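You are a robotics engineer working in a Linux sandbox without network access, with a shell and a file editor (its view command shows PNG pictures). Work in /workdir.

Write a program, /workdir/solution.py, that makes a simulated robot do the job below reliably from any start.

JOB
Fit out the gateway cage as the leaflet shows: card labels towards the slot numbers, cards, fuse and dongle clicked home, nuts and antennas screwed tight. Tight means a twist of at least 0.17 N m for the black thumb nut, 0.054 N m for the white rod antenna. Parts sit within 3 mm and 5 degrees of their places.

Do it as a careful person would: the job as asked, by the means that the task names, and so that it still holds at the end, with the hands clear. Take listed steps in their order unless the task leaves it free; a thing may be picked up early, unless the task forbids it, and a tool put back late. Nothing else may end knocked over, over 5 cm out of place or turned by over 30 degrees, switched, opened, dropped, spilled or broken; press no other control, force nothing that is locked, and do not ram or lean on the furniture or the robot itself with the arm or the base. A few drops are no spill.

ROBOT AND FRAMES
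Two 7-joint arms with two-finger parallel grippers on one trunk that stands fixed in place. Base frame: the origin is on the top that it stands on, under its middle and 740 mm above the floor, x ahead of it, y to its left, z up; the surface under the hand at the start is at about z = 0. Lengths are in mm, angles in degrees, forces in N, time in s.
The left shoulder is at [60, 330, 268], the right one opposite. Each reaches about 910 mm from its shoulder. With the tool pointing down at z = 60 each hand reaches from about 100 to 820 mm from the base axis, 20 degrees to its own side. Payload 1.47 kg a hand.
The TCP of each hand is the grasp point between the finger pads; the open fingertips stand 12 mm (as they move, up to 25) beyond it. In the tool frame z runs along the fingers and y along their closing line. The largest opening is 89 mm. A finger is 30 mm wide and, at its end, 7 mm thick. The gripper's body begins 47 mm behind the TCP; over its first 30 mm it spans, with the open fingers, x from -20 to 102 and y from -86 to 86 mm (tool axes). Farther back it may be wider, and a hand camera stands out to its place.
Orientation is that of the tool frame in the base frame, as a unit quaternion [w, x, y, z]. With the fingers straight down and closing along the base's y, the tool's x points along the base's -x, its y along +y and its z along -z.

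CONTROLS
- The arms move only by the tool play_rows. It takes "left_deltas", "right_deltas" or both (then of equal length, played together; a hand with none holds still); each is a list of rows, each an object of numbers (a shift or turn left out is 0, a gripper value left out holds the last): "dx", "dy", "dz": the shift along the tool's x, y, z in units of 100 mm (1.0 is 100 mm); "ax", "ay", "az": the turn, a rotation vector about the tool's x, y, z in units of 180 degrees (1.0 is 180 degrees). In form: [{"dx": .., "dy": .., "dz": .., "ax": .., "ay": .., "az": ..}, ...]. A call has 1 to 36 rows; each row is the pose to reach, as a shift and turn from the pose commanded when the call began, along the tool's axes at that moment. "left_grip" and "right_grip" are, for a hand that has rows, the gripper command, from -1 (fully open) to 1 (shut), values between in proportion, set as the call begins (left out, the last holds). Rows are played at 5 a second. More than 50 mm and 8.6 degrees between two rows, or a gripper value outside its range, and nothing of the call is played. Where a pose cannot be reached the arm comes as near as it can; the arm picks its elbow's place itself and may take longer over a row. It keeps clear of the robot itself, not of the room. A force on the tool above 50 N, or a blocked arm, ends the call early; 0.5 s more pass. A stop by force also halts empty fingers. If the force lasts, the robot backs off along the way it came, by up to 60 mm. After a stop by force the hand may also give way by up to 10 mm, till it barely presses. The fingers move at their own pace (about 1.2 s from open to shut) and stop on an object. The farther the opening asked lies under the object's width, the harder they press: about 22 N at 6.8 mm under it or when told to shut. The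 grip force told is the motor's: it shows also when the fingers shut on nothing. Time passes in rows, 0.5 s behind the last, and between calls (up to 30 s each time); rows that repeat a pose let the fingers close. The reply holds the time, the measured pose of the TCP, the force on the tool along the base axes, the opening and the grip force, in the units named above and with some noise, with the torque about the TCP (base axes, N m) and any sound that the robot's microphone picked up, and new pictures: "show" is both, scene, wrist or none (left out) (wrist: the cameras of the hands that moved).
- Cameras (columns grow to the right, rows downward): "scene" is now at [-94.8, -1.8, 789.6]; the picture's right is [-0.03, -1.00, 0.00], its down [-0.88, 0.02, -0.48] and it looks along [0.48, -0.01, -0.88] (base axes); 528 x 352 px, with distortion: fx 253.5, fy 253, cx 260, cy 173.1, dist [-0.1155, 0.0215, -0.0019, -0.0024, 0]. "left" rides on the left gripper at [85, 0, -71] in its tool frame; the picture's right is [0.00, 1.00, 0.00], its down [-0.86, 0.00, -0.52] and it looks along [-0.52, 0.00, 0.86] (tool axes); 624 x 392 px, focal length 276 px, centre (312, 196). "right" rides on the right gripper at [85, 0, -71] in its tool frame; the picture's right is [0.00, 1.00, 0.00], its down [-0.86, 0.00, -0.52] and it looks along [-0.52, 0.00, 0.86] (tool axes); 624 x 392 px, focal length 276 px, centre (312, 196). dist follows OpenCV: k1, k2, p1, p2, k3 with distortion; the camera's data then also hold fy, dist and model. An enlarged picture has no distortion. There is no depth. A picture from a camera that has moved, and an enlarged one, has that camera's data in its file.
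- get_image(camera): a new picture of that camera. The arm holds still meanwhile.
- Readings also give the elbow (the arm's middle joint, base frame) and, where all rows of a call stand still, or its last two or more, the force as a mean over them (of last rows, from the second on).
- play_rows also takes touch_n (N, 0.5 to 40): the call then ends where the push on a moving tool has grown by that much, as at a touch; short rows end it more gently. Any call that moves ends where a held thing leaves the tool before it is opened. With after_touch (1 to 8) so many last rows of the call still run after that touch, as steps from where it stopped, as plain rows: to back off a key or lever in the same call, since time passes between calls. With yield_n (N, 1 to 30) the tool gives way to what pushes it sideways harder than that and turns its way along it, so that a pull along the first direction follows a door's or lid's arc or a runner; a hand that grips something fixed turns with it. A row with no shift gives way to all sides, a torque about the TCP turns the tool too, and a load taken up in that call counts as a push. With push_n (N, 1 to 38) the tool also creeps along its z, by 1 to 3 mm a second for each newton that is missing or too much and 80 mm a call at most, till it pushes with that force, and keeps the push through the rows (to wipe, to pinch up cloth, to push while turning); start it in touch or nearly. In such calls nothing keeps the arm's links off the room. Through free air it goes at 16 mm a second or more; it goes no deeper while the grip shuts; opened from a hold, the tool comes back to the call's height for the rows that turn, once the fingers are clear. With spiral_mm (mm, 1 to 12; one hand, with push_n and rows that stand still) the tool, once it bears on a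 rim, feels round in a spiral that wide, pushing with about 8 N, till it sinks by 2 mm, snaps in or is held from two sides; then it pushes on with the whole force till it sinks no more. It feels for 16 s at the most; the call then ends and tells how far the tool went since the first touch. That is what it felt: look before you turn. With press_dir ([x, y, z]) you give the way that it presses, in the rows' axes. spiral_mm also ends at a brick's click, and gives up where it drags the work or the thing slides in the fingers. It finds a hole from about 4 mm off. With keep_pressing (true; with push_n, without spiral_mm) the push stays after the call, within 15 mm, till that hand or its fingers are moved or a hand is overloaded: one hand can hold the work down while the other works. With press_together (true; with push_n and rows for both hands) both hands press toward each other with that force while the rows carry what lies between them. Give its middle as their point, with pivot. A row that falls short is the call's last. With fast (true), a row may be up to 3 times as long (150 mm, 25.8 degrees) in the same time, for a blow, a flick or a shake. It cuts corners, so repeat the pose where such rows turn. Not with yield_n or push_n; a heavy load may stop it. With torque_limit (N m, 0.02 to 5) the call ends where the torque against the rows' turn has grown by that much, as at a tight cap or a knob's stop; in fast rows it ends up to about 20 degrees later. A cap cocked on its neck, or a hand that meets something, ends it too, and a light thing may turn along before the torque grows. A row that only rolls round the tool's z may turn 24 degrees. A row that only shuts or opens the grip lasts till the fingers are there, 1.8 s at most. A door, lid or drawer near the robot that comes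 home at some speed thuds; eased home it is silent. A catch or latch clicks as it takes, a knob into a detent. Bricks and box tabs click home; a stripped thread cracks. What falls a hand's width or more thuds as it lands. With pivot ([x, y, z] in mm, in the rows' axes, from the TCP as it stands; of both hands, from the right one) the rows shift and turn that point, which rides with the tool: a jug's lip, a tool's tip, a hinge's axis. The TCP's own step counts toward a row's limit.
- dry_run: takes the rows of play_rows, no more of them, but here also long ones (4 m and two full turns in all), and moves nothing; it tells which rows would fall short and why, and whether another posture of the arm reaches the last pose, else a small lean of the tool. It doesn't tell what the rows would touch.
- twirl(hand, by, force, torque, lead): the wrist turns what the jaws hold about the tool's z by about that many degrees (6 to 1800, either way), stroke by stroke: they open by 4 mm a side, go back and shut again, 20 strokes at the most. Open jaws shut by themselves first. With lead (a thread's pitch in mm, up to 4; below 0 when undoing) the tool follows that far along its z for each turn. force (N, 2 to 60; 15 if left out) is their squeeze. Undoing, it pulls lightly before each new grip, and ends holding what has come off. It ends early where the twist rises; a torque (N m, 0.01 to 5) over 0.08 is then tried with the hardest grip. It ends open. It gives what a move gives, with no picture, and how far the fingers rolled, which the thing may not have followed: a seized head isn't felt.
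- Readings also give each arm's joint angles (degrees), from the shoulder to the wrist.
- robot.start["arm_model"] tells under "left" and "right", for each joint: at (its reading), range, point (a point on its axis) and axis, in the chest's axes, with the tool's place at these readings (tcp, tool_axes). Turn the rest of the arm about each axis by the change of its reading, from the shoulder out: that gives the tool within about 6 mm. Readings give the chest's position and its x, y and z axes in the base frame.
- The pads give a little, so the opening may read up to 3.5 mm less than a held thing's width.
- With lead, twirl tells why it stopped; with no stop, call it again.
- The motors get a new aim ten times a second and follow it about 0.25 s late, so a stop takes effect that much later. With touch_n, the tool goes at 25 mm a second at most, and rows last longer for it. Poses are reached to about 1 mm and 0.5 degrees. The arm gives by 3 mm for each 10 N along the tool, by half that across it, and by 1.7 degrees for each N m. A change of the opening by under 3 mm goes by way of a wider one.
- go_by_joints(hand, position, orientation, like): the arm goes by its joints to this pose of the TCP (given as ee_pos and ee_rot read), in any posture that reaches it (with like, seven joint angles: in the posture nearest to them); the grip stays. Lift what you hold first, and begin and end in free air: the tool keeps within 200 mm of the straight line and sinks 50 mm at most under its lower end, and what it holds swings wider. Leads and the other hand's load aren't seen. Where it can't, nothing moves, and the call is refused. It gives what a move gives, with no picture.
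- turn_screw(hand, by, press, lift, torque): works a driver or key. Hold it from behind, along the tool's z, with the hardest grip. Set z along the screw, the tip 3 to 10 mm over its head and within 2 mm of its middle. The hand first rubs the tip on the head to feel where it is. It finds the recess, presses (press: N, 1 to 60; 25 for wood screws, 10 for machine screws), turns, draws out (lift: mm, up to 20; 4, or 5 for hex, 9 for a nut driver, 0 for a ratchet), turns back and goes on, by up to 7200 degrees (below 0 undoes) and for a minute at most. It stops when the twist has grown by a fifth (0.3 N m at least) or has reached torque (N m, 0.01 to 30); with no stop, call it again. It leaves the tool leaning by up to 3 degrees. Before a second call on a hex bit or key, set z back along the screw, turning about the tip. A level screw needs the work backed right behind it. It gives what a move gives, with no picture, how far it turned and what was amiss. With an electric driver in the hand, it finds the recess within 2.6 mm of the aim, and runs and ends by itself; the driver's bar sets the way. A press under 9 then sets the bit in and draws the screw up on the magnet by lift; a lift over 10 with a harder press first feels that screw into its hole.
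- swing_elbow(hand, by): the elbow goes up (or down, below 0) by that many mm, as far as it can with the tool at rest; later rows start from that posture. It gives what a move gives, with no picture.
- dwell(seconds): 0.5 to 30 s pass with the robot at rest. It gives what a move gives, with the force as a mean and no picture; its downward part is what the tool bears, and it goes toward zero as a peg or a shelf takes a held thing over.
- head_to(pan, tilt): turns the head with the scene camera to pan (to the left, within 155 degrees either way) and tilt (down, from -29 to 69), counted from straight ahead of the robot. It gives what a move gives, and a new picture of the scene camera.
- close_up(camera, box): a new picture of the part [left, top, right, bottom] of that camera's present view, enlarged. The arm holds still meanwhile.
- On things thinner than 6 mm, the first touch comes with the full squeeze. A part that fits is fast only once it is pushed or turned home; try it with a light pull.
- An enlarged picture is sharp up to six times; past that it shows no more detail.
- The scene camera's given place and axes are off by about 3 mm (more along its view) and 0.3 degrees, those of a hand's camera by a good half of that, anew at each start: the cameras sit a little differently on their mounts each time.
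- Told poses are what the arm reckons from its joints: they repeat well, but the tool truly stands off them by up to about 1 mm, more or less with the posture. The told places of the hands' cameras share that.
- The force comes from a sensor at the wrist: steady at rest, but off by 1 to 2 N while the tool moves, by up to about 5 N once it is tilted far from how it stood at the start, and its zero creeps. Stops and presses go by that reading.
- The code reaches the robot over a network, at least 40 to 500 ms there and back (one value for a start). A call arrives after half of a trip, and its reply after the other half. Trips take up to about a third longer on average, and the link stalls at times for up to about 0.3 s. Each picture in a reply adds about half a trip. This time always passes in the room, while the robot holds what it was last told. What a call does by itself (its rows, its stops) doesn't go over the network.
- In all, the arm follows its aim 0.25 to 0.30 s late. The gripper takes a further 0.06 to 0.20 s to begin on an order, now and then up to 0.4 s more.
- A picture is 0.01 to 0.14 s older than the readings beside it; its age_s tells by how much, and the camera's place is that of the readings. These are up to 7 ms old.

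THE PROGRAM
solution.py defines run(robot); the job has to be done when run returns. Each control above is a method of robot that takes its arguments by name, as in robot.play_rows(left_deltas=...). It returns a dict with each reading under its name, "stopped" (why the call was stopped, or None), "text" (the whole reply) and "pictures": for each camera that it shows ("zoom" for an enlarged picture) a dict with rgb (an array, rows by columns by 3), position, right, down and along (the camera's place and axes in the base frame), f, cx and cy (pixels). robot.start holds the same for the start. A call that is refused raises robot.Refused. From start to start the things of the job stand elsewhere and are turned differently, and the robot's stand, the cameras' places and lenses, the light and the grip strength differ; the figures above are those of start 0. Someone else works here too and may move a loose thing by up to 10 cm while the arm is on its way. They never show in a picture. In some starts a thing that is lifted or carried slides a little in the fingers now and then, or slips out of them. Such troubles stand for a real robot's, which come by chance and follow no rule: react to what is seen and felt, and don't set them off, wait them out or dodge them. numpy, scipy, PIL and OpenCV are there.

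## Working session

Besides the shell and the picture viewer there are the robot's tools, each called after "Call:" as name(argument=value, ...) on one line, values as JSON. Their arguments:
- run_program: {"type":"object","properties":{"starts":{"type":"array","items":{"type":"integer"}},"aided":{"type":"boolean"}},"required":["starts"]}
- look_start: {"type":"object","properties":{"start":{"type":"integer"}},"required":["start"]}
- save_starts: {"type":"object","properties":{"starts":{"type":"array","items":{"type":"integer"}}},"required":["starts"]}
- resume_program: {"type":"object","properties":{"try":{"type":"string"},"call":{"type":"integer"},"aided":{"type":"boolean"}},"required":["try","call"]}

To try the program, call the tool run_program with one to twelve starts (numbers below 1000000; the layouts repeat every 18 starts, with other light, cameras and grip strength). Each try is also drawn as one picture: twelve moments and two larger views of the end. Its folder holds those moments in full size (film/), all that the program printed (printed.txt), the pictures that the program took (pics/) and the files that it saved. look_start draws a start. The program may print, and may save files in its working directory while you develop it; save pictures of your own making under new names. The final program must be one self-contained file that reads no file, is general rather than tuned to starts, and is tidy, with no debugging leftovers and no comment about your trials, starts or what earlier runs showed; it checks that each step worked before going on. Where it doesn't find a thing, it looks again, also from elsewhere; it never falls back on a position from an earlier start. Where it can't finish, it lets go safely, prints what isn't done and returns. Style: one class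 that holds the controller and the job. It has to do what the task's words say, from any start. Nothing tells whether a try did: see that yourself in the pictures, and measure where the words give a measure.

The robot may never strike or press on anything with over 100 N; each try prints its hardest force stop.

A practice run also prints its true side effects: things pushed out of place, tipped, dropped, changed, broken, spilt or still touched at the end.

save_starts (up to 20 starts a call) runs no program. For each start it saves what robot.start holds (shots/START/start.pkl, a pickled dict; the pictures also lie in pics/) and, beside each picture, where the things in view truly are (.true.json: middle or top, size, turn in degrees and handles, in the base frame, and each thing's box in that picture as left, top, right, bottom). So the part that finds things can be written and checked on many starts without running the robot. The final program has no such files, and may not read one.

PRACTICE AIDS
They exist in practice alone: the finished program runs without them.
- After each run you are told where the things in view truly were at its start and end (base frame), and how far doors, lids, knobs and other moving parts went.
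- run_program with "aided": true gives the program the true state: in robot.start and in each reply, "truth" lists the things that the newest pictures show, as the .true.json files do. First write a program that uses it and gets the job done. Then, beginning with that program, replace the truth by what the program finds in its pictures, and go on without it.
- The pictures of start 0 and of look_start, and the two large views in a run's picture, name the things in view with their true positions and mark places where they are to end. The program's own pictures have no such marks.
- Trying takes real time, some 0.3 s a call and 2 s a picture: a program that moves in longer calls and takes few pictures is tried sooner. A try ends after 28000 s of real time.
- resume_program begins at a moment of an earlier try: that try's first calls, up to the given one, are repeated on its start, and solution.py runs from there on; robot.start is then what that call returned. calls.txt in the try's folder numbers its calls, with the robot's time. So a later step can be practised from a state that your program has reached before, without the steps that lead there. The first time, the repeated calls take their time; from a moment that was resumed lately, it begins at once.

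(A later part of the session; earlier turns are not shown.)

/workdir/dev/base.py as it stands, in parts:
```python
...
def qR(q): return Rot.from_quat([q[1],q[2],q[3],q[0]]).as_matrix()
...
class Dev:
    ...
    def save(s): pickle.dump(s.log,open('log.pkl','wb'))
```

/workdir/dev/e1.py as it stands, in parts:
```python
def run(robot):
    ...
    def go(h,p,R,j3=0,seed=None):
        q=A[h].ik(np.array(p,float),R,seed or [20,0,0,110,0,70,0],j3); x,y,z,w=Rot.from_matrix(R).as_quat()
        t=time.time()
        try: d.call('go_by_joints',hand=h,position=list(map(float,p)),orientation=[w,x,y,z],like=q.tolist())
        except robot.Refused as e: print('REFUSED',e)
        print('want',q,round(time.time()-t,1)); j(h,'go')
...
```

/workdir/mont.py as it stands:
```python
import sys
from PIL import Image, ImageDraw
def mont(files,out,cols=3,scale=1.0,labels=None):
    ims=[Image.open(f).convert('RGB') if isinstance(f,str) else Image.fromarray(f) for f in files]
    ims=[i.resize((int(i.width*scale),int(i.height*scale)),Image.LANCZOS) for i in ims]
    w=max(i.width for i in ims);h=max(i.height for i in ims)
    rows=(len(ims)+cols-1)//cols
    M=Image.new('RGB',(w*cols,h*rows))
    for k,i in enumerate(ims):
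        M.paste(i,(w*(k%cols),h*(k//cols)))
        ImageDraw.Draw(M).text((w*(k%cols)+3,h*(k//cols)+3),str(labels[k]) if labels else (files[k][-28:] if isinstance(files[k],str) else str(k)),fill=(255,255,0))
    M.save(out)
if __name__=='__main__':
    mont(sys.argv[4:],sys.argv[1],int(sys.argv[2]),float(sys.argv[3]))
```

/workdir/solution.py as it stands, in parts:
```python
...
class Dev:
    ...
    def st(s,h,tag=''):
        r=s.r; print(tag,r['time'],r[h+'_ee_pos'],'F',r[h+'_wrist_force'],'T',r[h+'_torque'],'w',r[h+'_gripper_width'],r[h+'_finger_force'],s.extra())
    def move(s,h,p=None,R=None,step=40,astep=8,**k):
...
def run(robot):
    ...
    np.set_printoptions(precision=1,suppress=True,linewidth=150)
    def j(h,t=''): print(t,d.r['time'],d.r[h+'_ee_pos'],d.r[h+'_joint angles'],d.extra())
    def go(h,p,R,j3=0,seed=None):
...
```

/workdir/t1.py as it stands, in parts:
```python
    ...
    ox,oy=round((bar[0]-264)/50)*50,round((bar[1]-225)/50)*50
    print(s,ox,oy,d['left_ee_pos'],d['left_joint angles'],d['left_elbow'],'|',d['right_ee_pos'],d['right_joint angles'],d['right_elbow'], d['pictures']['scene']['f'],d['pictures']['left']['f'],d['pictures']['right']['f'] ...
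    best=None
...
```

Call:
run_program(starts=[14], aided=true)

```text
start 14: the program ran to its end; ended at 87 s after 44 calls; force stops 0; side effects: none; picture: runs/007_start14/film.png
truly, at the start (base frame, mm): gateway cage middle [305.0, -44.0, 51.0], turned -78.0 degrees; white dust filter middle [408.0, -421.0, 48.0], turned -90.0 degrees; fan cassette middle [191.0, -512.0, 44.0], turned 97.0 degrees; lock bar middle [253.0, 234.0, 16.0], turned -90.0 degrees; red supply card middle [397.0, 193.0, 48.0], turned -90.0 degrees; green input card middle [419.0, -320.0, 24.0], turned -174.0 degrees; yellow radio card middle [397.0, 313.0, 48.0], turned -90.0 degrees; black logic card middle [474.0, -105.0, 17.0], turned 72.0 degrees; green input card middle [397.0, 273.0, 48.0], turned -90.0 degrees; blue network card middle [396.0, 153.0, 48.0], turned -90.0 degrees; orange radio card middle [397.0, 233.0, 48.0], turned -90.0 degrees; black thumb nut middle [207.0, 315.0, 9.0], turned -32.0 degrees; brown fuse carrier middle [145.0, -254.0, 17.0], turned -80.0 degrees; purple licence dongle middle [286.0, -370.0, 26.0], turned -90.0 degrees; white rod antenna middle [286.0, -265.0, 36.0], turned -90.0 degrees; white rod antenna middle [286.0, -315.0, 36.0], turned -90.0 degrees
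truly, at the end (base frame, mm): gateway cage middle [305.0, -44.0, 51.0], turned -78.0 degrees; white dust filter middle [408.0, -421.0, 48.0], turned -90.0 degrees; fan cassette middle [191.0, -512.0, 44.0], turned 97.0 degrees; lock bar middle [253.0, 234.0, 16.0], turned -90.0 degrees; red supply card middle [397.0, 193.0, 48.0], turned -90.0 degrees; green input card middle [419.0, -320.0, 24.0], turned -174.0 degrees; yellow radio card middle [397.0, 313.0, 48.0], turned -90.0 degrees; black logic card middle [474.0, -105.0, 17.0], turned 72.0 degrees; green input card middle [397.0, 273.0, 48.0], turned -90.0 degrees; blue network card middle [396.0, 153.0, 48.0], turned -90.0 degrees; orange radio card middle [397.0, 233.0, 48.0], turned -90.0 degrees; black thumb nut middle [207.0, 315.0, 9.0], turned -32.0 degrees; brown fuse carrier middle [145.0, -254.0, 17.0], turned -80.0 degrees; purple licence dongle middle [286.0, -370.0, 26.0], turned -90.0 degrees; white rod antenna middle [286.0, -265.0, 36.0], turned -90.0 degrees; white rod antenna middle [286.0, -315.0, 36.0], turned -90.0 degrees
want [ 19.8 -18.7   0.  124.    0.   74.7  19.8] 1.8
go 4.0 [420.1, -200.1, 300.1] [19.6, -18.6, 0.2, 123.9, 0.2, 74.8, 19.5] []
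  10 4.9 [420.1, -199.7, 289.2] [19.5, -18.4, 0.2, 125.5, 0.2, 73.1, 19.4] []
 100 6.1 [420.4, -200.3, 200.8] [19.2, -14.7, 0.5, 136.9, 0.3, 58.0, 19.3] []
still 10.8 [420.2, -200.4, 200.7] [19.2, -14.8, 0.5, 137.0, 0.3, 57.9, 19.3] []
want [ -3.6 -20.   20.  123.9   7.   75.1 103.5] 1.1
go 13.3 [419.6, -200.0, 300.0] [-3.0, -19.9, 19.4, 123.8, 6.9, 75.3, 103.6] []
  10 14.2 [420.0, -199.9, 290.1] [-2.9, -19.7, 19.6, 125.2, 6.9, 73.7, 103.5] []
 100 15.4 [421.1, -200.0, 200.0] [-2.8, -15.6, 21.4, 136.8, 6.6, 58.1, 104.3] []
still 20.1 [421.0, -200.0, 199.9] [-2.8, -15.7, 21.4, 136.9, 6.7, 58.0, 104.3] []
want [ 43.3 -20.  -20.  123.9  -7.   75.1 176.2] 1.3
go 22.3 [420.0, -200.2, 299.9] [39.9, -19.7, -17.3, 123.9, -5.8, 75.0, 175.2] []
  10 23.2 [420.2, -200.3, 290.2] [39.6, -19.4, -17.2, 125.3, -5.7, 73.5, 175.0] []
 100 24.5 [420.3, -199.5, 200.1] [38.0, -15.3, -17.3, 136.8, -5.1, 58.0, 174.0] []
still 29.1 [420.1, -199.3, 199.7] [38.0, -15.4, -17.2, 137.0, -5.2, 57.8, 174.1] []
want [  19.9  -18.7   -0.   124.     0.    74.7 -160.2] 3.5
go 36.5 [420.1, -200.5, 300.2] [22.0, -18.7, -2.0, 124.0, -0.5, 74.6, -159.6] []
  10 37.4 [419.6, -199.8, 289.8] [22.0, -18.7, -1.9, 125.6, -0.5, 73.0, -159.4] []
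 100 38.6 [421.0, -200.0, 199.4] [22.2, -14.6, -2.4, 137.0, -0.5, 57.6, -159.6] []
still 43.3 [420.8, -200.1, 199.6] [22.2, -14.7, -2.4, 137.1, -0.5, 57.5, -159.6] []
want [ 13.3 -24.9   0.  121.   -0.   83.9  13.3] 2.1
go 47.3 [399.5, 250.1, 350.6] [13.4, -25.0, -0.2, 121.0, 0.1, 83.9, 13.3] []
want [-16.3 -44.3   0.  133.5   0.   90.8 -16.3] 1.6
go 51.0 [300.1, -399.7, 350.3] [-16.5, -44.3, 0.2, 133.4, 0.1, 90.9, -16.5] []
want [ 19.9 -27.2  -0.  139.   53.9  61.1  85.3] 1.3
go 62.9 [380.2, -59.4, 329.6] [19.0, -26.9, 0.7, 138.8, 54.2, 61.6, 85.0] []
want [ 29.4 -21.   -0.  132.5  -0.   68.5  29.4] 0.6
go 64.1 [380.1, 149.7, 259.8] [29.5, -21.0, -0.1, 132.5, 0.0, 68.4, 29.5] []
89 89.0
40 39.7
10 9.6
want [ 29.4 -21.    0.  132.5  -0.   68.5 -60.6] 1.3
go 71.2 [380.0, 149.5, 259.7] [29.2, -21.0, 0.2, 132.6, 0.1, 68.4, -60.5] []
89 89.0
40 40.0
10 9.6
want [ 29.4 -21.    0.  132.5  -0.   68.4 119.4] 2.0
go 81.2 [380.3, 150.1, 259.6] [26.6, -21.0, 2.4, 132.6, 0.9, 68.4, 118.8] []
89 89.0
40 39.7
10 9.0
```

```bash
cd /workdir; cat > dev/vu.py <<'E'
import pickle,numpy as np,cv2,sys
sys.path.insert(0,'/workdir')
from mont import mont
def pic(l):
    p=l[2]['pictures']; return p.get('zoom') or p[l[1]]
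def proj(p,P):
    d=np.asarray(P,float)-p['position']
    z=d@p['along'];x=d@p['right']/z;y=d@p['down']/z
    if 'dist' in p:
        k1,k2,p1,p2,k3=p['dist'];r=x*x+y*y;s=1+k1*r+k2*r*r
        x,y=x*s+2*p1*x*y+p2*(r+2*x*x),y*s+p1*(r+2*y*y)+2*p2*x*y
    return np.stack([p['cx']+p['f']*x,p['cy']+p.get('fy',p['f'])*y],-1)
def ortho(p,O,U,V,w,h,grid=0):
    """picture resampled on the plane O+u*U+v*V"""
    u,v=np.meshgrid(np.arange(w),np.arange(h))
    P=np.asarray(O,float)+u[...,None]*np.asarray(U)+v[...,None]*np.asarray(V)
    uv=proj(p,P).astype(np.float32)
    d=P-p['position']; uv[(d@p['along'])/np.linalg.norm(d,axis=-1)<.5]=-9
    return cv2.remap(p['rgb'],uv[...,0],uv[...,1],cv2.INTER_CUBIC)
def gridded(im,u0,v0,du,dv,step):
    im=im.copy();o=im.copy();h,w=im.shape[:2]
    for k in range(-300,300):
        u=int(round((k*step-u0)/du));v=int(round((k*step-v0)/dv))
        if 0<=u<w: cv2.line(o,(u,0),(u,h),(255,255,0),1); cv2.putText(im,str(k*step),(u+1,10),0,.3,(255,0,255));cv2.putText(o,str(k*step),(u+1,10),0,.3,(255,0,255))
        if 0<=v<h: cv2.line(o,(0,v),(w,v),(255,255,0),1); cv2.putText(im,str(k*step),(0,v-1),0,.3,(255,0,255));cv2.putText(o,str(k*step),(0,v-1),0,.3,(255,0,255))
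    return cv2.addWeighted(im,.75,o,.25,0)
E
python3 -c "
import sys;sys.path.insert(0,'dev')
from vu import *;from base import qR
L=pickle.load(open('runs/007_start14/log.pkl','rb'))
ims=[pic(l)['rgb'] for l in L[:3]]
for i in (4,7,9):
    r=L[i][2];p=np.array(r['left_ee_pos']);R=qR(r['left_ee_rot']);U=R[:,0] if i==4 else R[:,1]
    s=.6
    im=ortho(pic(L[i]),p-U*158-R[:,2]*180,U*s,R[:,2]*s,528,352)
    im=(255*(im/255.)**.6).astype(np.uint8)
    ims.append(gridded(im,-158,-180,s,s,20))
mont(ims,'v/a.png',3,1)
"
```

```text
(no output)
```

View /workdir/v/a.png

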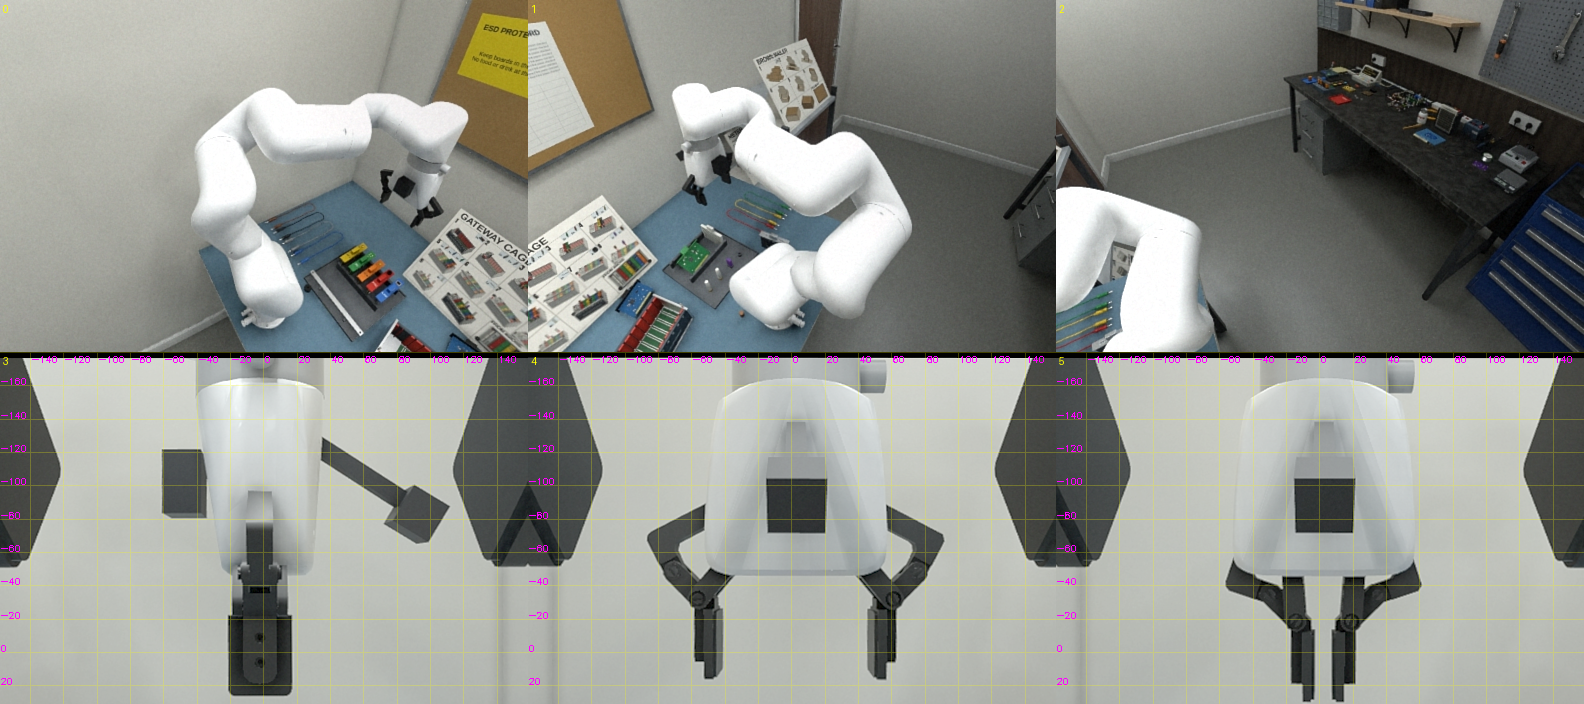

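```bash
cd /workdir; python3 -c "
import sys;sys.path.insert(0,'dev')
from vu import *
ims=[]
for s in (0,6,13,7):
    p=pickle.load(open(f'shots/{s}/start.pkl','rb'))['pictures']['scene']
    im=ortho(p,[-200,-1000,0],[0,2.6,0],[2.6,0,0],780,420)
    ims.append(gridded(im,-1000,-200,2.6,2.6,100))
mont(ims,'v/a.png',2,1)
"
```

```text
(no output)
```

View /workdir/v/a.png

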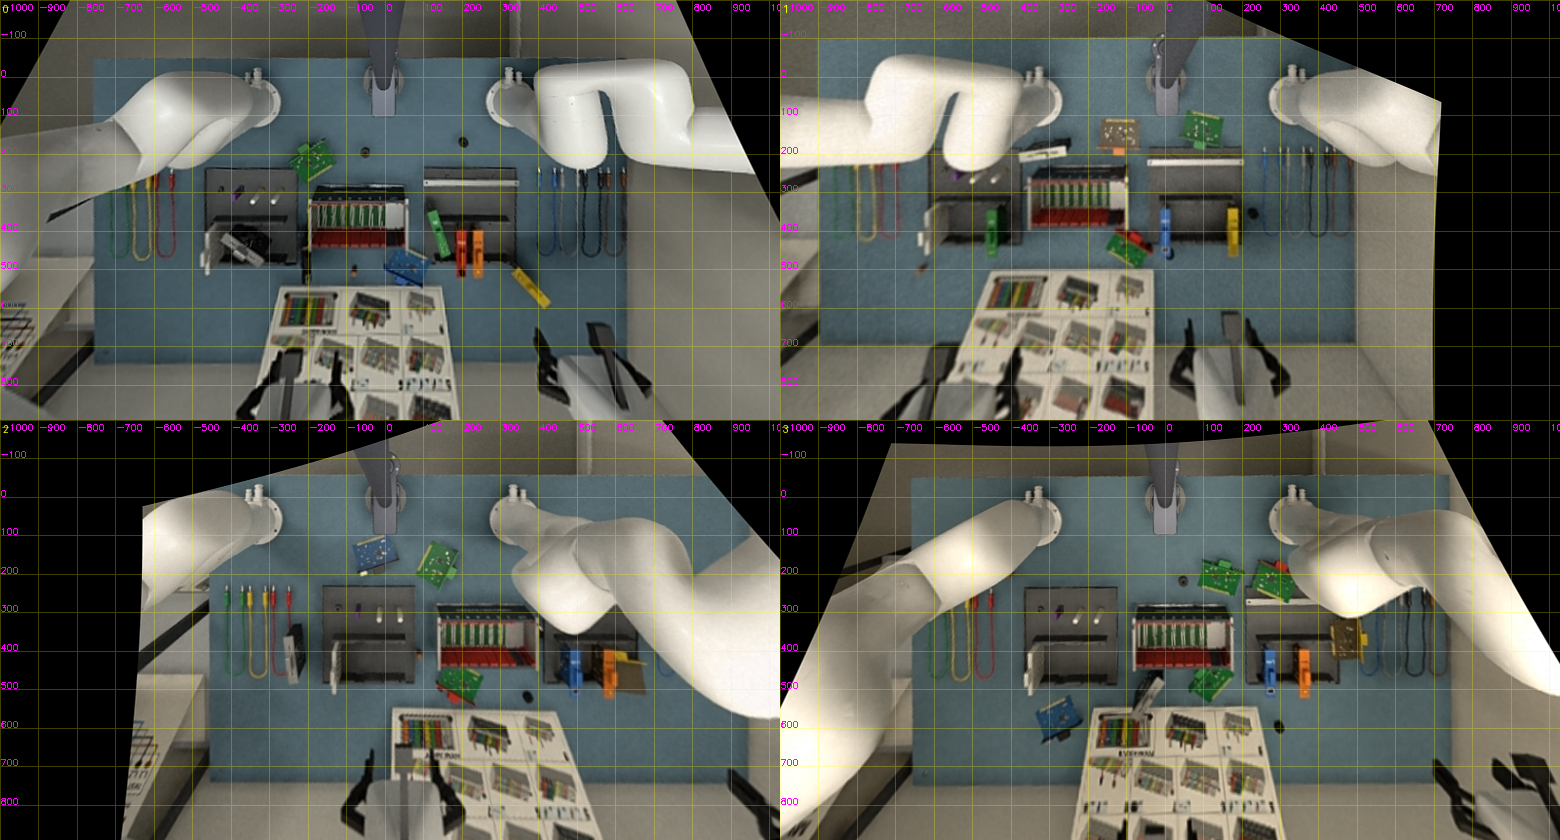

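```bash
cd /workdir
python3 -c "
import sys,json;sys.path.insert(0,'dev')
from vu import *
from PIL import Image
def ld(f):
    p=json.load(open(f+'.json'));p={k:(np.array(v) if isinstance(v,list) else v) for k,v in p.items()};p['rgb']=np.array(Image.open(f+'.png').convert('RGB'));return p
p=ld('runs/003_start0/pics/004_zoom')
for u,v in ((188/1.3,180/1.3),):
    d=p['along']+p['right']*(u-p['cx'])/p['f']+p['down']*(v-p['cy'])/p['f']
    print(p['position']+d*(150-p['position'][1])/d[1])
L=pickle.load(open('runs/006_start0/log.pkl','rb'))
def tri(obs):
    A=0;b=0
    for p,u,v in obs:
        d=p['along']+p['right']*(u-p['cx'])/p['f']+p['down']*(v-p['cy'])/p['f'];d/=np.linalg.norm(d)
        M=np.eye(3)-np.outer(d,d);A=A+M;b=b+M@p['position']
    return np.linalg.solve(A,b).round(1)
s=.25
ims=[]
p=ld('runs/005_start0/pics/003_zoom')
ims.append(gridded(ortho(p,[336-70,-60+125,80],[0,-.2,0],[.2,0,0],1250,250),-125,-70,.2,.2,10))
a=gridded(ortho(pic(L[33]),[408-62,185-20,76],[.2,0,0],[0,.2,0],625,380),-62,-20,.2,.2,10)
b=gridded(ortho(pic(L[0]),[220,-480,44],[0,.65,0],[.65,0,0],400,380),-480,220,.65,.65,20)
Image.fromarray(np.vstack([ims[0],np.hstack([a,b,np.zeros((380,225,3),np.uint8)])])).save('v/a.png')
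"
```

```text
[720.59938137 150.         240.08789149]
```

View /workdir/v/a.png

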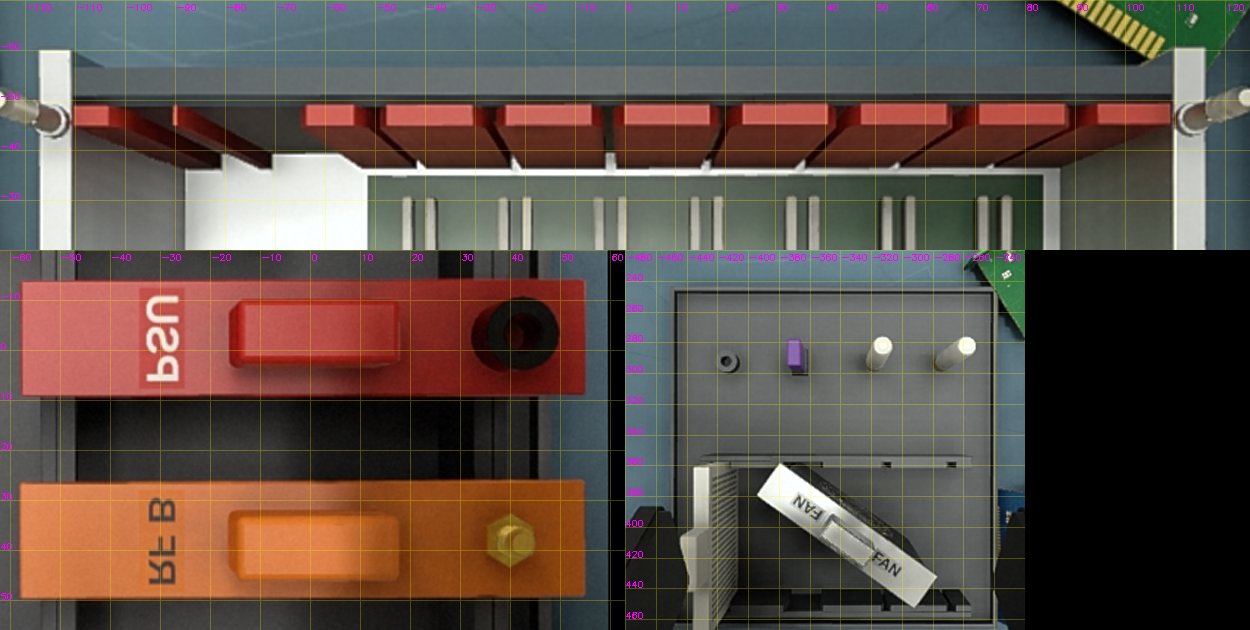

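```bash
cd /workdir; mkdir -p src; cat > src/00_head.py <<'E'
"""Fits out the gateway cage: fan, filter, seven cards, lock bar, nuts, fuse, dongle, antennas.

Every thing has a model of boxes and cylinders. The models are fitted to the edges in the hand
cameras' pictures, and the same models keep hands and arms clear of the room and of each other.
Poses are 4 x 4 matrices in the base frame (mm); angles are in degrees.
"""
import itertools
from types import SimpleNamespace as Record

import cv2
import numpy as np
from scipy.sparse.csgraph import dijkstra
from scipy.spatial import cKDTree
from scipy.spatial.transform import Rotation

X, Y, Z = 0, 1, 2
HANDS = ("left", "right")
OTHER = {"left": "right", "right": "left"}


# ---------------------------------------------------------------- geometry

def shift(x=0.0, y=0.0, z=0.0):
    x, y, z = np.broadcast_arrays(x, y, z)
    pose = np.tile(np.eye(4), x.shape + (1, 1))
    pose[..., :3, 3] = np.stack([x, y, z], -1)
    return pose


def turn(axis, degrees):
    angle = np.radians(degrees)
    i, j = (axis + 1) % 3, (axis + 2) % 3
    pose = np.tile(np.eye(4), np.shape(angle) + (1, 1))
    pose[..., i, i] = pose[..., j, j] = np.cos(angle)
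    pose[..., j, i] = np.sin(angle)
    pose[..., i, j] = -np.sin(angle)
    return pose


def twist(step):
    """The pose of a shift and a rotation vector (radians)."""
    step = np.asarray(step, float)
    pose = shift(*np.moveaxis(step[..., :3], -1, 0))
    pose[..., :3, :3] = Rotation.from_rotvec(step[..., 3:]).as_matrix()
    return pose


def untwist(pose):
    return np.concatenate([pose[..., :3, 3], Rotation.from_matrix(pose[..., :3, :3]).as_rotvec()], -1)


def inv(pose):
    return np.linalg.inv(pose)


def norm(vectors):
    return np.linalg.norm(vectors, axis=-1)


def unit(vectors):
    return vectors / np.maximum(norm(vectors), 1e-9)[..., None]


def dot(a, b):
    return np.einsum("...i,...i->...", a, b)


def rotated(pose, vectors):
    return vectors @ np.swapaxes(pose[..., :3, :3], -1, -2)


def placed(pose, points):
    return rotated(pose, points) + pose[..., None, :3, 3]


def apart(a, b):
    """Distance and angle between two poses."""
    step = untwist(inv(a) @ b)
    return norm(step[..., :3]), np.degrees(norm(step[..., 3:]))


def boxes(*spans):
    """Boxes from (x0, x1, y0, y1, z0, z1); each is 3 x 5: three axes, centre, half size."""
    spans = np.array(spans, float).reshape(-1, 3, 2)
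    out = np.zeros((len(spans), 3, 5))
    out[..., :3] = np.eye(3)
    out[..., 3] = spans.mean(-1)
    out[..., 4] = abs(spans[..., 1] - spans[..., 0]) / 2
    return out


def moved(pose, solid):
    out = pose[..., None, :3, :3] @ solid
    out[..., 3] += pose[..., None, :3, 3]
    out[..., 4] = solid[..., 4]
    return out


def joined(solids):
    return np.concatenate(list(solids) or [boxes()], -3)


def gap(many, fixed, reach=30.0):
    """Clearance, capped at reach, between each set of boxes in many and the fixed boxes."""
    fixed = np.broadcast_to(fixed, (len(many),) + fixed.shape[-3:])
    wide_a, wide_b = (dot(abs(s[..., :3]), s[..., None, :, 4]) for s in (many, fixed))
    near = True
    for axis in (X, Y, Z):
        offset = abs(many[:, :, None, axis, 3] - fixed[:, None, :, axis, 3])
        near = near & (offset < wide_a[:, :, None, axis] + wide_b[:, None, :, axis] + reach)
    which, i, j = np.nonzero(near)
    a, b = many[which, i], fixed[which, j]
    relative = np.swapaxes(a[..., :3], 1, 2) @ np.concatenate([b[..., :3], b[..., 3:4] - a[..., 3:4]], -1)
    r, t, half_a, half_b = relative[..., :3], relative[..., 3], a[..., 4], b[..., 4]
    size, nxt, prv = abs(r), [1, 2, 0], [2, 0, 1]
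    faces_a = abs(t) - half_a - dot(size, half_b[:, None])
    faces_b = abs((t[:, None] @ r)[:, 0]) - half_b - (half_a[:, None] @ size)[:, 0]
    edges = (abs(t[:, prv, None] * r[:, nxt] - t[:, nxt, None] * r[:, prv])
             - half_a[:, nxt, None] * size[:, prv] - half_a[:, prv, None] * size[:, nxt]
             - half_b[:, None, nxt] * size[..., prv] - half_b[:, None, prv] * size[..., nxt])
    edges = np.where(size < 0.999, edges / np.sqrt(np.maximum(1 - r * r, 1e-6)), -np.inf)
    out = np.full(len(many), float(reach))
    np.minimum.at(out, which, np.concatenate([faces_a, faces_b, edges.reshape(-1, 9)], 1).max(1))
    return out


def hidden(eye, points, solid):
    """Whether a box lies between the eye and each of the points."""
    if not len(solid):
        return np.zeros(points.shape[:-1], bool)
    axes = np.swapaxes(solid[..., :3], 1, 2)
    start = dot(axes, (eye - solid[..., 3])[:, None]).T.astype(np.float32)
    half = solid[..., 4].T.astype(np.float32)
    rays = (points - eye).astype(np.float32)
    enter, leave = 0.0, 1.0
    for axis in (X, Y, Z):
        pace = 1 / (rays @ axes[:, axis].T.astype(np.float32) + np.float32(1e-12))
        middle, spread = -start[axis] * pace, half[axis] * abs(pace)
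        enter, leave = np.maximum(enter, middle - spread), np.minimum(leave, middle + spread)
    return (enter < leave).any(-1)


# ---------------------------------------------------------------- the robot's own shape

JOINT_AXES = (Z, Y, Z, Y, Z, Y, Z)
JOINT_OFFSETS = np.array([[0, 0, 0], [0, 0, 0], [0, 0, 293], [52.5, 0, 0],
                          [-77.5, 0, 342.5], [0, 0, 0], [-76, 0, 97]])
FLANGE_TO_TCP = shift(z=149.8) @ turn(Z, 180)
LINKS = (boxes((-62, 62, -125, 125, -70, 62)),
         boxes((-55, 55, -120, 120, 0, 130), (-55, 55, -65, 65, 130, 220)),
         boxes((-50, 102, -90, 90, -80, 50)),
         boxes((-115, 45, -95, 95, -45, 90), (-122, -33, -48, 48, 90, 230)),
         boxes((-42, 42, -80, 80, -120, 42)),
         boxes((-118, 40, -45, 45, -45, 45), (-118, -35, -42, 42, 45, 97)))
COLUMN = boxes((-66, 66, -66, 66, -268, -70), (-125, -60, -35, 35, -268, -200))
MAST = boxes((-130, 50, -45, 45, 0, 900))
PARKED = {"left": np.array([8.0, -32, 0, 72, 0, 115, 0]), "right": np.array([-25.0, -32, 0, 72, 0, 115, 0])}
HAND_CAMERA = shift(85, 0, -71) @ turn(Y, -31.15) @ turn(Z, 90)
WIDE_OPEN = 89.0


def fingertip(opening):
    """How far the fingertips stand beyond the TCP; the fingers swing on 55 mm links."""
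    return np.sqrt(55.0 ** 2 - (opening / 2 - 9) ** 2) - 30.5


def finger_boxes(opening):
    y, tip = opening / 2, fingertip(opening)
    knuckle = 56 + 0.34 * opening
    one = boxes((-16, 16, y, y + 7, tip - 42, tip), (-9, 9, y + 7, y + 14, tip - 42, tip - 10),
                (-16, 16, y + 2, y + 20, tip - 66, tip - 40), (-10, 10, y + 18, knuckle, -90, tip - 47))
    return joined([one, moved(turn(Z, 180), one)])


def hand_boxes(opening):
    return joined([finger_boxes(opening),
                   boxes((-27, 27, -55, 55, -80, -46), (-38, 38, -54, 54, -150, -80),
                         (-62, -35, -22, 22, -122, -79), (70, 112, -15, 15, -101, -63),
                         (35, 90, -8, 8, -130, -85))])

E
cat > src/20_motion.py <<'E'

    # ------------------------------------------------------------ controller

    def call(self, control, **arguments):
        reply = getattr(self.robot, control)(**arguments)
        self.state = {**self.state, **reply}
        return reply

    def tool(self, hand):
        w, x, y, z = self.state[hand + "_ee_rot"]
        pose = shift(*self.state[hand + "_ee_pos"])
        pose[:3, :3] = Rotation.from_quat([x, y, z, w]).as_matrix()
        return pose

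    def joints(self, hand):
        return np.array(self.state[hand + "_joint angles"], float)

    def opening(self, hand):
        return float(np.clip(self.state[hand + "_gripper_width"], 0, WIDE_OPEN))

    def force(self, hand):
        return np.array(self.state[hand + "_wrist_force"], float)

    def play(self, hand, steps, opening=None, **options):
        """Plays steps (shift, rotation vector in radians) from the commanded pose."""
        scale = [100, 100, 100, np.pi, np.pi, np.pi]
        options[hand + "_deltas"] = [dict(zip(("dx", "dy", "dz", "ax", "ay", "az"), step.tolist()))
                                     for step in np.asarray(steps) / scale]
        if opening is not None:
            options[hand + "_grip"] = float(np.clip(1 - 2 * opening / WIDE_OPEN, -1, 1))
        return self.call("play_rows", **options)

    def glide(self, hand, goal, pace=35.0, rest=0, **options):
        """Moves the tool in a straight line, pace mm a row, then stands still for rest rows."""
        step = untwist(inv(self.tool(hand)) @ goal)
        count = max(1, np.ceil(norm(step[:3]) / pace), np.ceil(np.degrees(norm(step[3:])) / 7))
        count = int(min(count, 36 - rest))
        shares = np.minimum(np.arange(1, count + rest + 1) / count, 1)
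        return self.play(hand, shares[:, None] * step, **options)

    def grip(self, hand, opening):
        return self.play(hand, np.zeros((2, 6)), opening)

    # ------------------------------------------------------------ arm postures and paths

    def link_poses(self, hand, joints):
        """Poses of the seven links and of the tool."""
        arm = self.arms[hand]
        pose, poses = shift(*arm.shoulder), []
        for i, axis in enumerate(JOINT_AXES):
            pose = pose @ shift(*JOINT_OFFSETS[i]) @ turn(axis, arm.signs[i] * joints[..., i])
            poses.append(pose)
        return poses + [pose @ FLANGE_TO_TCP]

    def postures(self, hand, goals):
        """Joint angles and their strain for tool poses, over elbow places and both wrist sides."""
        arm = self.arms[hand]
        swivel = np.tile(np.radians([0, -15, 15, -35, 35, -60, 60, -90, 90]), 2)
        side = np.repeat([1, -1], len(swivel) // 2)
        flange = (goals @ inv(FLANGE_TO_TCP))[..., None, :3, :]
        upper, fore, (out, _, up) = JOINT_OFFSETS[2] + JOINT_OFFSETS[3], JOINT_OFFSETS[4], JOINT_OFFSETS[6]
        straight = np.arctan2(upper[X], upper[Z]) - np.arctan2(fore[X], fore[Z])
        hub = flange[..., 3] - up * flange[..., Z] - arm.shoulder + np.zeros((len(side), 3))
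        wrist = hub
        for _ in range(12):
            bend = (dot(wrist, wrist) - upper @ upper - fore @ fore) / (2 * norm(upper) * norm(fore))
            q4 = np.arccos(np.clip(bend, -1, 1)) + straight
            ahead = upper[X] + fore[X] * np.cos(q4) + fore[Z] * np.sin(q4)
            above = upper[Z] - fore[X] * np.sin(q4) + fore[Z] * np.cos(q4)
            level = wrist[..., X] ** 2 + wrist[..., Y] ** 2 - (ahead * np.sin(swivel)) ** 2
            radius = np.sqrt(np.maximum(level, 0))
            q1 = np.arctan2(wrist[..., Y], wrist[..., X]) - np.arctan2(ahead * np.sin(swivel), radius)
            q2 = np.arctan2(radius, wrist[..., Z]) - np.arctan2(ahead * np.cos(swivel), above)
            rows = [flange[..., i, :3] for i in (X, Y, Z)]
            for axis, angle in zip(JOINT_AXES, (q1, q2, swivel, q4)):
                i, j, cos, sin = (axis + 1) % 3, (axis + 2) % 3, np.cos(angle)[..., None], np.sin(angle)[..., None]
                rows[i], rows[j] = cos * rows[i] + sin * rows[j], cos * rows[j] - sin * rows[i]
            q7 = np.arctan2(side * rows[Z][..., Y], -side * rows[Z][..., X])
            offset = np.cos(q7)[..., None] * flange[..., X] - np.sin(q7)[..., None] * flange[..., Y]
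            miss = hub - out * offset - wrist
            wrist = wrist + 0.8 * miss
        q5 = np.arctan2(side * rows[Y][..., Z], side * rows[X][..., Z])
        q6 = side * np.arccos(np.clip(rows[Z][..., Z], -1, 1))
        joints = np.degrees(np.stack(np.broadcast_arrays(q1, q2, swivel, q4, q5, q6, q7), -1)) * arm.signs
        joints = (joints + 180) % 360 - 180
        spare = np.minimum(joints - arm.limits[:, 0], arm.limits[:, 1] - joints).min(-1)
        strain = (20 * swivel ** 2 + 0.02 * np.maximum(35 - spare, 0) ** 2 + 2 * q5 ** 2
                  + 0.03 * np.maximum(joints[..., 3] - 140, 0) ** 2
                  + 150 * np.maximum(0.6 - abs(np.sin(q6)), 0) ** 2)
        usable = ((norm(miss) < 1) & (level > 60 ** 2) & (spare > 7) & (abs(np.sin(q6)) > 0.25)
                  & (joints[..., 3] > 40) & (joints[..., 3] < 163))
        return joints, np.where(usable, strain, np.inf)

    def load_boxes(self, hand):
        """The hand with what it holds, in the tool's frame."""
        held = self.held[hand]
        own = hand_boxes(self.opening(hand))
        return joined([own, moved(held.mount, held.thing.shape.solid)]) if held else own

    def arm_boxes(self, hand, joints, load):
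        poses = self.link_poses(hand, joints)
        return joined([moved(pose, link) for pose, link in zip(poses, LINKS)]), moved(poses[-1], load)

    def surroundings(self, without=()):
        """Boxes of the room, the robot's stand and every known thing that no hand holds."""
        skipped = list(without) + [held.thing for held in self.held.values() if held]
        return joined([self.room] + [moved(thing.pose, thing.shape.solid) for thing in self.things
                                     if thing.pose is not None and not any(thing is s for s in skipped)])

    def leeway(self, hand, joints, load, obstacles, partner=None):
        """Room to spare for the links and for the loaded hand in each posture."""
        other = OTHER[hand]
        if partner is None:
            partner = joined(self.arm_boxes(other, self.joints(other), self.load_boxes(other)))
        links, tool = self.arm_boxes(hand, joints, load)
        around = joined([obstacles, partner])
        for_links = np.minimum(gap(links[:, 2:], around), gap(links[:, 6:], links[:, :3]) + 10) - 12
        return for_links, np.minimum(gap(tool, around), gap(tool, links[:, :6]) - 5)

    def choose(self, hand, chains, penalty=0.0, load=None, margin=10.0, obstacles=None, partner=None):
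        """The best chain of tool poses that one posture can follow, or None.

        The hand has to be free by margin at a chain's first pose, the links at all of them.
        """
        if not len(chains):
            return None
        load = self.load_boxes(hand) if load is None else load
        obstacles = self.surroundings() if obstacles is None else obstacles
        joints, strain = self.postures(hand, chains)
        way = abs(joints[:, 0] - self.joints(hand)).max(-1)
        cost = strain.max(1) + 0.04 * way + np.reshape(penalty, (-1, 1))
        cost[(abs(np.diff(joints, axis=1)) > 70).any((1, 3))] = np.inf
        order = np.argsort(cost, axis=None)[:min(np.isfinite(cost).sum(), 1500)]
        for first in range(0, len(order), 50):
            chain, branch = np.unravel_index(order[first:first + 50], cost.shape)
            tried = joints[chain, :, branch]
            for_links, for_hand = (room.reshape(tried.shape[:2]) for room in
                                   self.leeway(hand, tried.reshape(-1, 7), load, obstacles, partner))
            for k in np.flatnonzero((for_links.min(1) > 0) & (for_hand[:, 0] > margin))[:1]:
                return Record(hand=hand, index=chain[k], poses=chains[chain[k]], joints=tried[k],
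                              cost=cost[chain[k], branch[k]])
        return None

    def route(self, hand, goal):
        """Postures on a free way to the goal posture, each reached by plain joint motion."""
        start, load, obstacles = self.joints(hand), self.load_boxes(hand), self.surroundings()
        ends = np.array([start, goal])
        ends_links, ends_hand = self.leeway(hand, ends, load, obstacles)
        tools = self.link_poses(hand, ends)[-1]

        def free(a, b):
            joints = np.linspace(a, b, int(abs(a - b).max() / 3) + 3)
            for_links, for_hand = self.leeway(hand, joints, load, obstacles)
            from_ends = abs(joints[:, None] - ends).max(-1)
            path = self.link_poses(hand, joints)[-1][:, :3, 3]
            return ((for_links > np.minimum((ends_links - 4 + 0.1 * from_ends).min(1), 0)).all()
                    and (for_hand > np.minimum((np.minimum(ends_hand - 1, 10) + 0.4 * from_ends).min(1), 25)).all()
                    and norm(path - np.linspace(path[0], path[-1], len(path))).max() < 180
                    and path[:, Z].min() > min(path[0, Z], path[-1, Z]) - 40)

        if free(start, goal):
            return [goal]
        lifted, strain = self.postures(hand, shift(z=np.array([50, 110, 180]))[:, None] @ tools)
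        nearest = np.argmin(abs(lifted - ends[:, None]).sum(-1) + strain, -1)
        lifted = np.take_along_axis(lifted, nearest[..., None, None], 2).reshape(-1, 7)
        blends = self.random.dirichlet([1, 1, 0.8], 50) @ np.array([start, goal, PARKED[hand]])
        blends[20:] += self.random.normal(0, 15, (30, 7))
        limits = self.arms[hand].limits
        nodes = np.vstack([ends, np.clip(np.vstack([lifted, PARKED[hand], blends]), limits[:, 0] + 6, limits[:, 1] - 6)])
        usable = (np.minimum(*self.leeway(hand, nodes, load, obstacles)) > 5) & (abs(np.sin(np.radians(nodes[:, 5]))) > 0.2)
        nodes = nodes[usable | (np.arange(len(nodes)) < 2)]
        lengths, checked = norm(nodes[:, None] - nodes) + 40, set()
        for _ in range(400):
            before = dijkstra(lengths, indices=0, return_predecessors=True)[1]
            if before[1] < 0:
                break
            path = [1]
            while path[0]:
                path.insert(0, before[path[0]])
            for leg in zip(path, path[1:]):
                if leg not in checked and not free(*nodes[list(leg)]):
                    lengths[leg] = lengths[leg[::-1]] = np.inf
                    break
                checked.add(leg)
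            else:
                return list(nodes[path[1:]])
        raise RuntimeError(f"no free way for the {hand} arm")

    def travel(self, hand, goal):
        """Brings the arm into a posture through free air."""
        for _ in range(4):
            if abs(self.joints(hand) - goal).max() < 0.3:
                return
            try:
                for joints in self.route(hand, goal):
                    pose = self.link_poses(hand, joints)[-1]
                    x, y, z, w = Rotation.from_matrix(pose[:3, :3]).as_quat().tolist()
                    reply = self.call("go_by_joints", hand=hand, position=pose[:3, 3].tolist(),
                                      orientation=[w, x, y, z], like=joints.tolist())
                    if reply["stopped"]:
                        raise RuntimeError(f"the {hand} arm was stopped on its way: {reply['stopped']}")
                return
            except self.robot.Refused as refusal:
                self.say(f"a move was refused: {refusal}")
                self.detour(hand, goal)
        raise RuntimeError(f"the {hand} arm can't take the posture")

    def detour(self, hand, goal):
        """Goes part of the way, a little higher, after a refused move."""
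        for _ in range(6):
            between = self.random.dirichlet([4, 2, 1]) @ np.array([self.joints(hand), goal, PARKED[hand]])
            if min(self.leeway(hand, between[None], self.load_boxes(hand), self.surroundings())) > 10:
                return self.travel(hand, between)

    def park(self, hand):
        if abs(self.joints(hand) - PARKED[hand])[:6].max() > 8:
            self.travel(hand, np.append(PARKED[hand][:6], np.clip(self.joints(hand)[6], -120, 120)))
E
cat > dev/e2.py <<'E'
import pickle,time
class Dev:
    def __init__(self, robot):
        self.robot=robot; self.state=dict(robot.start); self.random=np.random.default_rng(1)
        self.arms={}
        for h in HANDS:
            m=robot.start['arm_model'][h]; s=np.sign(m['axis'][0][2])
            self.arms[h]=Record(shoulder=np.add(m['point'][0],robot.start['chest position']),limits=np.array(m['range']),signs=np.array([s,1,s,1,s,1,s]))
        self.held=dict.fromkeys(HANDS); self.things=[]; self.log=[]
    def say(s,t): print(t)
#MOTION
    def view_chains(s,eye,target,offs=(0,12)):
        d=unit(np.asarray(target,float)-eye); base=shift(*eye); base[:3,:3]=Rotation.align_vectors([d],[[0,0,1]])[0].as_matrix()
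        return np.array([base@turn(Z,r)@turn(X,-o)@inv(HAND_CAMERA) for r in range(0,360,30) for o in offs])[:,None]
    def rec(s,tag,h,r):
        p=r['pictures']; p=p.get('zoom') or p[h]
        s.log.append((tag,h,{k:v for k,v in s.state.items() if k not in('pictures','arm_model','text')},p))
def run(robot):
    d=Dev(robot); t0=time.time()
    T=robot.start['truth']; bar=[t for t in T if t['name']=='lock bar'][0]['centre']
    ox,oy=round((bar[0]-264)/50)*50,round((bar[1]-225)/50)*50
    d.room=joined([boxes((-900,900,-1200,1200,-50,0),(745+ox,900,-1200,1200,0,1500),(-900,900,636+oy,1200,0,1500),(130,750,-1200,1200,0,105)),MAST,
        moved(shift(545+ox,-60+oy,0)@turn(Y,-54),boxes((0,297,-210,210,-60,0)))]+[moved(shift(*d.arms[h].shoulder),COLUMN) for h in HANDS])
    for h in HANDS: d.park(h)
    for pan in (28,-28):
        d.rec('room','scene',d.call('head_to',pan=pan,tilt=60))
    truth={}
    def note():
        for t in d.state.get('truth') or []: truth[(t['name'],tuple(np.round(np.array(t['centre'])/4)))]=t
    def go(h,eye,tg,offs):
        c=d.choose(h,d.view_chains(np.array(eye,float),tg,offs))
        if c is None: return False
        d.travel(h,c.joints[0]); e=abs(d.joints(h)-c.joints[0]).max()
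        if e>8: print('dev',d.joints(h),c.joints[0].round())
        return True
    ys=np.linspace(-600,440,8)+oy
    for h in HANDS:
        mine=[y for y in ys if (y>0)==(h=='left')]
        for i,y in enumerate(mine):
            for x in (200,360,520)[::1-2*(i%2)]:
                if go(h,[x+ox,y,340],[x+ox,y,0],(0,)): d.rec('survey',h,d.call('get_image',camera=h)); note()
                else: print('skip',x,round(y),end=';')
        d.park(h)
    print('survey',d.state['time'],round(time.time()-t0))
    things=list(truth.values())
    for h in HANDS:
        for t in sorted(things,key=lambda t:t['centre'][1]):
            c=np.array(t['centre']); near=norm(c[:2]-[60,330*np.sign(c[1])])<170 and abs(c[1])<330
            if ((c[1]>0)!=near)!=(h=='left') and t['name']!='gateway cage': continue
            a0=d.random.uniform(0,360); size=norm(np.array(t['size']))/2+15
            for k in range(3):
                for tilt,da in ((28,0),(20,30),(20,-30),(8,0)):
                    v=(turn(Z,a0+120*k+da)@turn(Y,tilt))[:3,2]
                    if go(h,c+v*260,c,(0,8)):
                        P=(inv(d.tool(h)@HAND_CAMERA)@np.r_[c,1])[:3]; uv=np.array([312,196])+275.5*P[:2]/P[2]
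                        hh=np.clip(275.5*size/P[2],40,196); w=hh*624/392; u=np.clip(uv[0],w,624-w); v=np.clip(uv[1],hh,392-hh)
                        d.rec((t['name'],tuple(c)),h,d.call('close_up',camera=h,box=[int(u-w),int(v-hh),int(u+w),int(v+hh)])); break
        d.park(h)
    print('end',d.state['time'],round(time.time()-t0),len(things),round(time.process_time()))
    pickle.dump((robot.start,d.log),open('log.pkl','wb'))
E
python3 - <<'E'
s=open('/workdir/src/00_head.py').read()+open('/workdir/dev/e2.py').read().replace('#MOTION',open('/workdir/src/20_motion.py').read())
open('/workdir/solution.py','w').write(s)
import pickle,sys,time
sys.path.insert(0,'/workdir')
from solution import *
d=Dev(Record(start=pickle.load(open('/workdir/shots/0/start.pkl','rb'))))
np.set_printoptions(precision=1,suppress=True,linewidth=150)
for h in HANDS:
    print(apart(d.link_poses(h,d.joints(h))[-1],d.tool(h)))
    q,c=d.postures(h,d.tool(h)); print(q[:3],c); print(apart(d.link_poses(h,q)[-1],d.tool(h)))
    print(d.link_poses(h,PARKED[h])[-1])
E
```

```text
(np.float64(0.3823159357448771), np.float64(0.06244707566831186))
[[   1.4  -21.2    0.   131.6    0.    69.7 -178.6]
 [ -15.9  -22.    15.   131.5    5.9   70.   176.1]
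 [  18.7  -22.   -15.   131.5   -5.9   70.  -173.2]] [ inf  inf  inf 22.5 19.6  inf  inf  inf  inf  inf  inf  inf  inf  inf 53.8 53.8 69.7 69.7]
(array([  0. ,   0. ,   0. ,   0. ,   0. ,  15.2,  15.2, 140. , 140. ,   0. ,   0. ,   0. ,   0. ,   0. ,   0. ,   0. ,   0. ,   0. ]), array([0., 0., 0., 0., 0., 0., 0., 0., 0., 0., 0., 0., 0., 0., 0., 0., 0., 0.]))
[[  0.9  -0.1   0.4 281. ]
 [ -0.1  -1.   -0.1 299.1]
 [  0.4   0.   -0.9 664.9]
 [  0.    0.    0.    1. ]]
(np.float64(0.24404901776771806), np.float64(0.09541217582492938))
[[  27.6   -8.6    0.   116.6   -0.1   71.9 -152.5]
 [  43.7   -8.9  -15.   116.6   -2.5   72.  -150.4]
 [  11.5   -8.9   15.   116.6    2.4   72.  -154.5]] [ 3.1  3.6  5.6  8.5 13.8 22.1 36.5  inf  inf  inf  inf  inf 37.6 37.4 47.2 47.2  inf  inf]
(array([ 0. ,  0. ,  0. ,  0. ,  0. ,  0. ,  0. , 66.8, 66.8,  0. ,  0. ,  0. ,  0. ,  0. ,  0. ,  0. ,  0. ,  0. ]), array([0., 0., 0., 0., 0., 0., 0., 0., 0., 0., 0., 0., 0., 0., 0., 0., 0., 0.]))
[[   0.8   -0.4    0.4  262.2]
 [  -0.4   -0.9   -0.2 -424.1]
 [   0.4    0.    -0.9  664.9]
 [   0.     0.     0.     1. ]]
```

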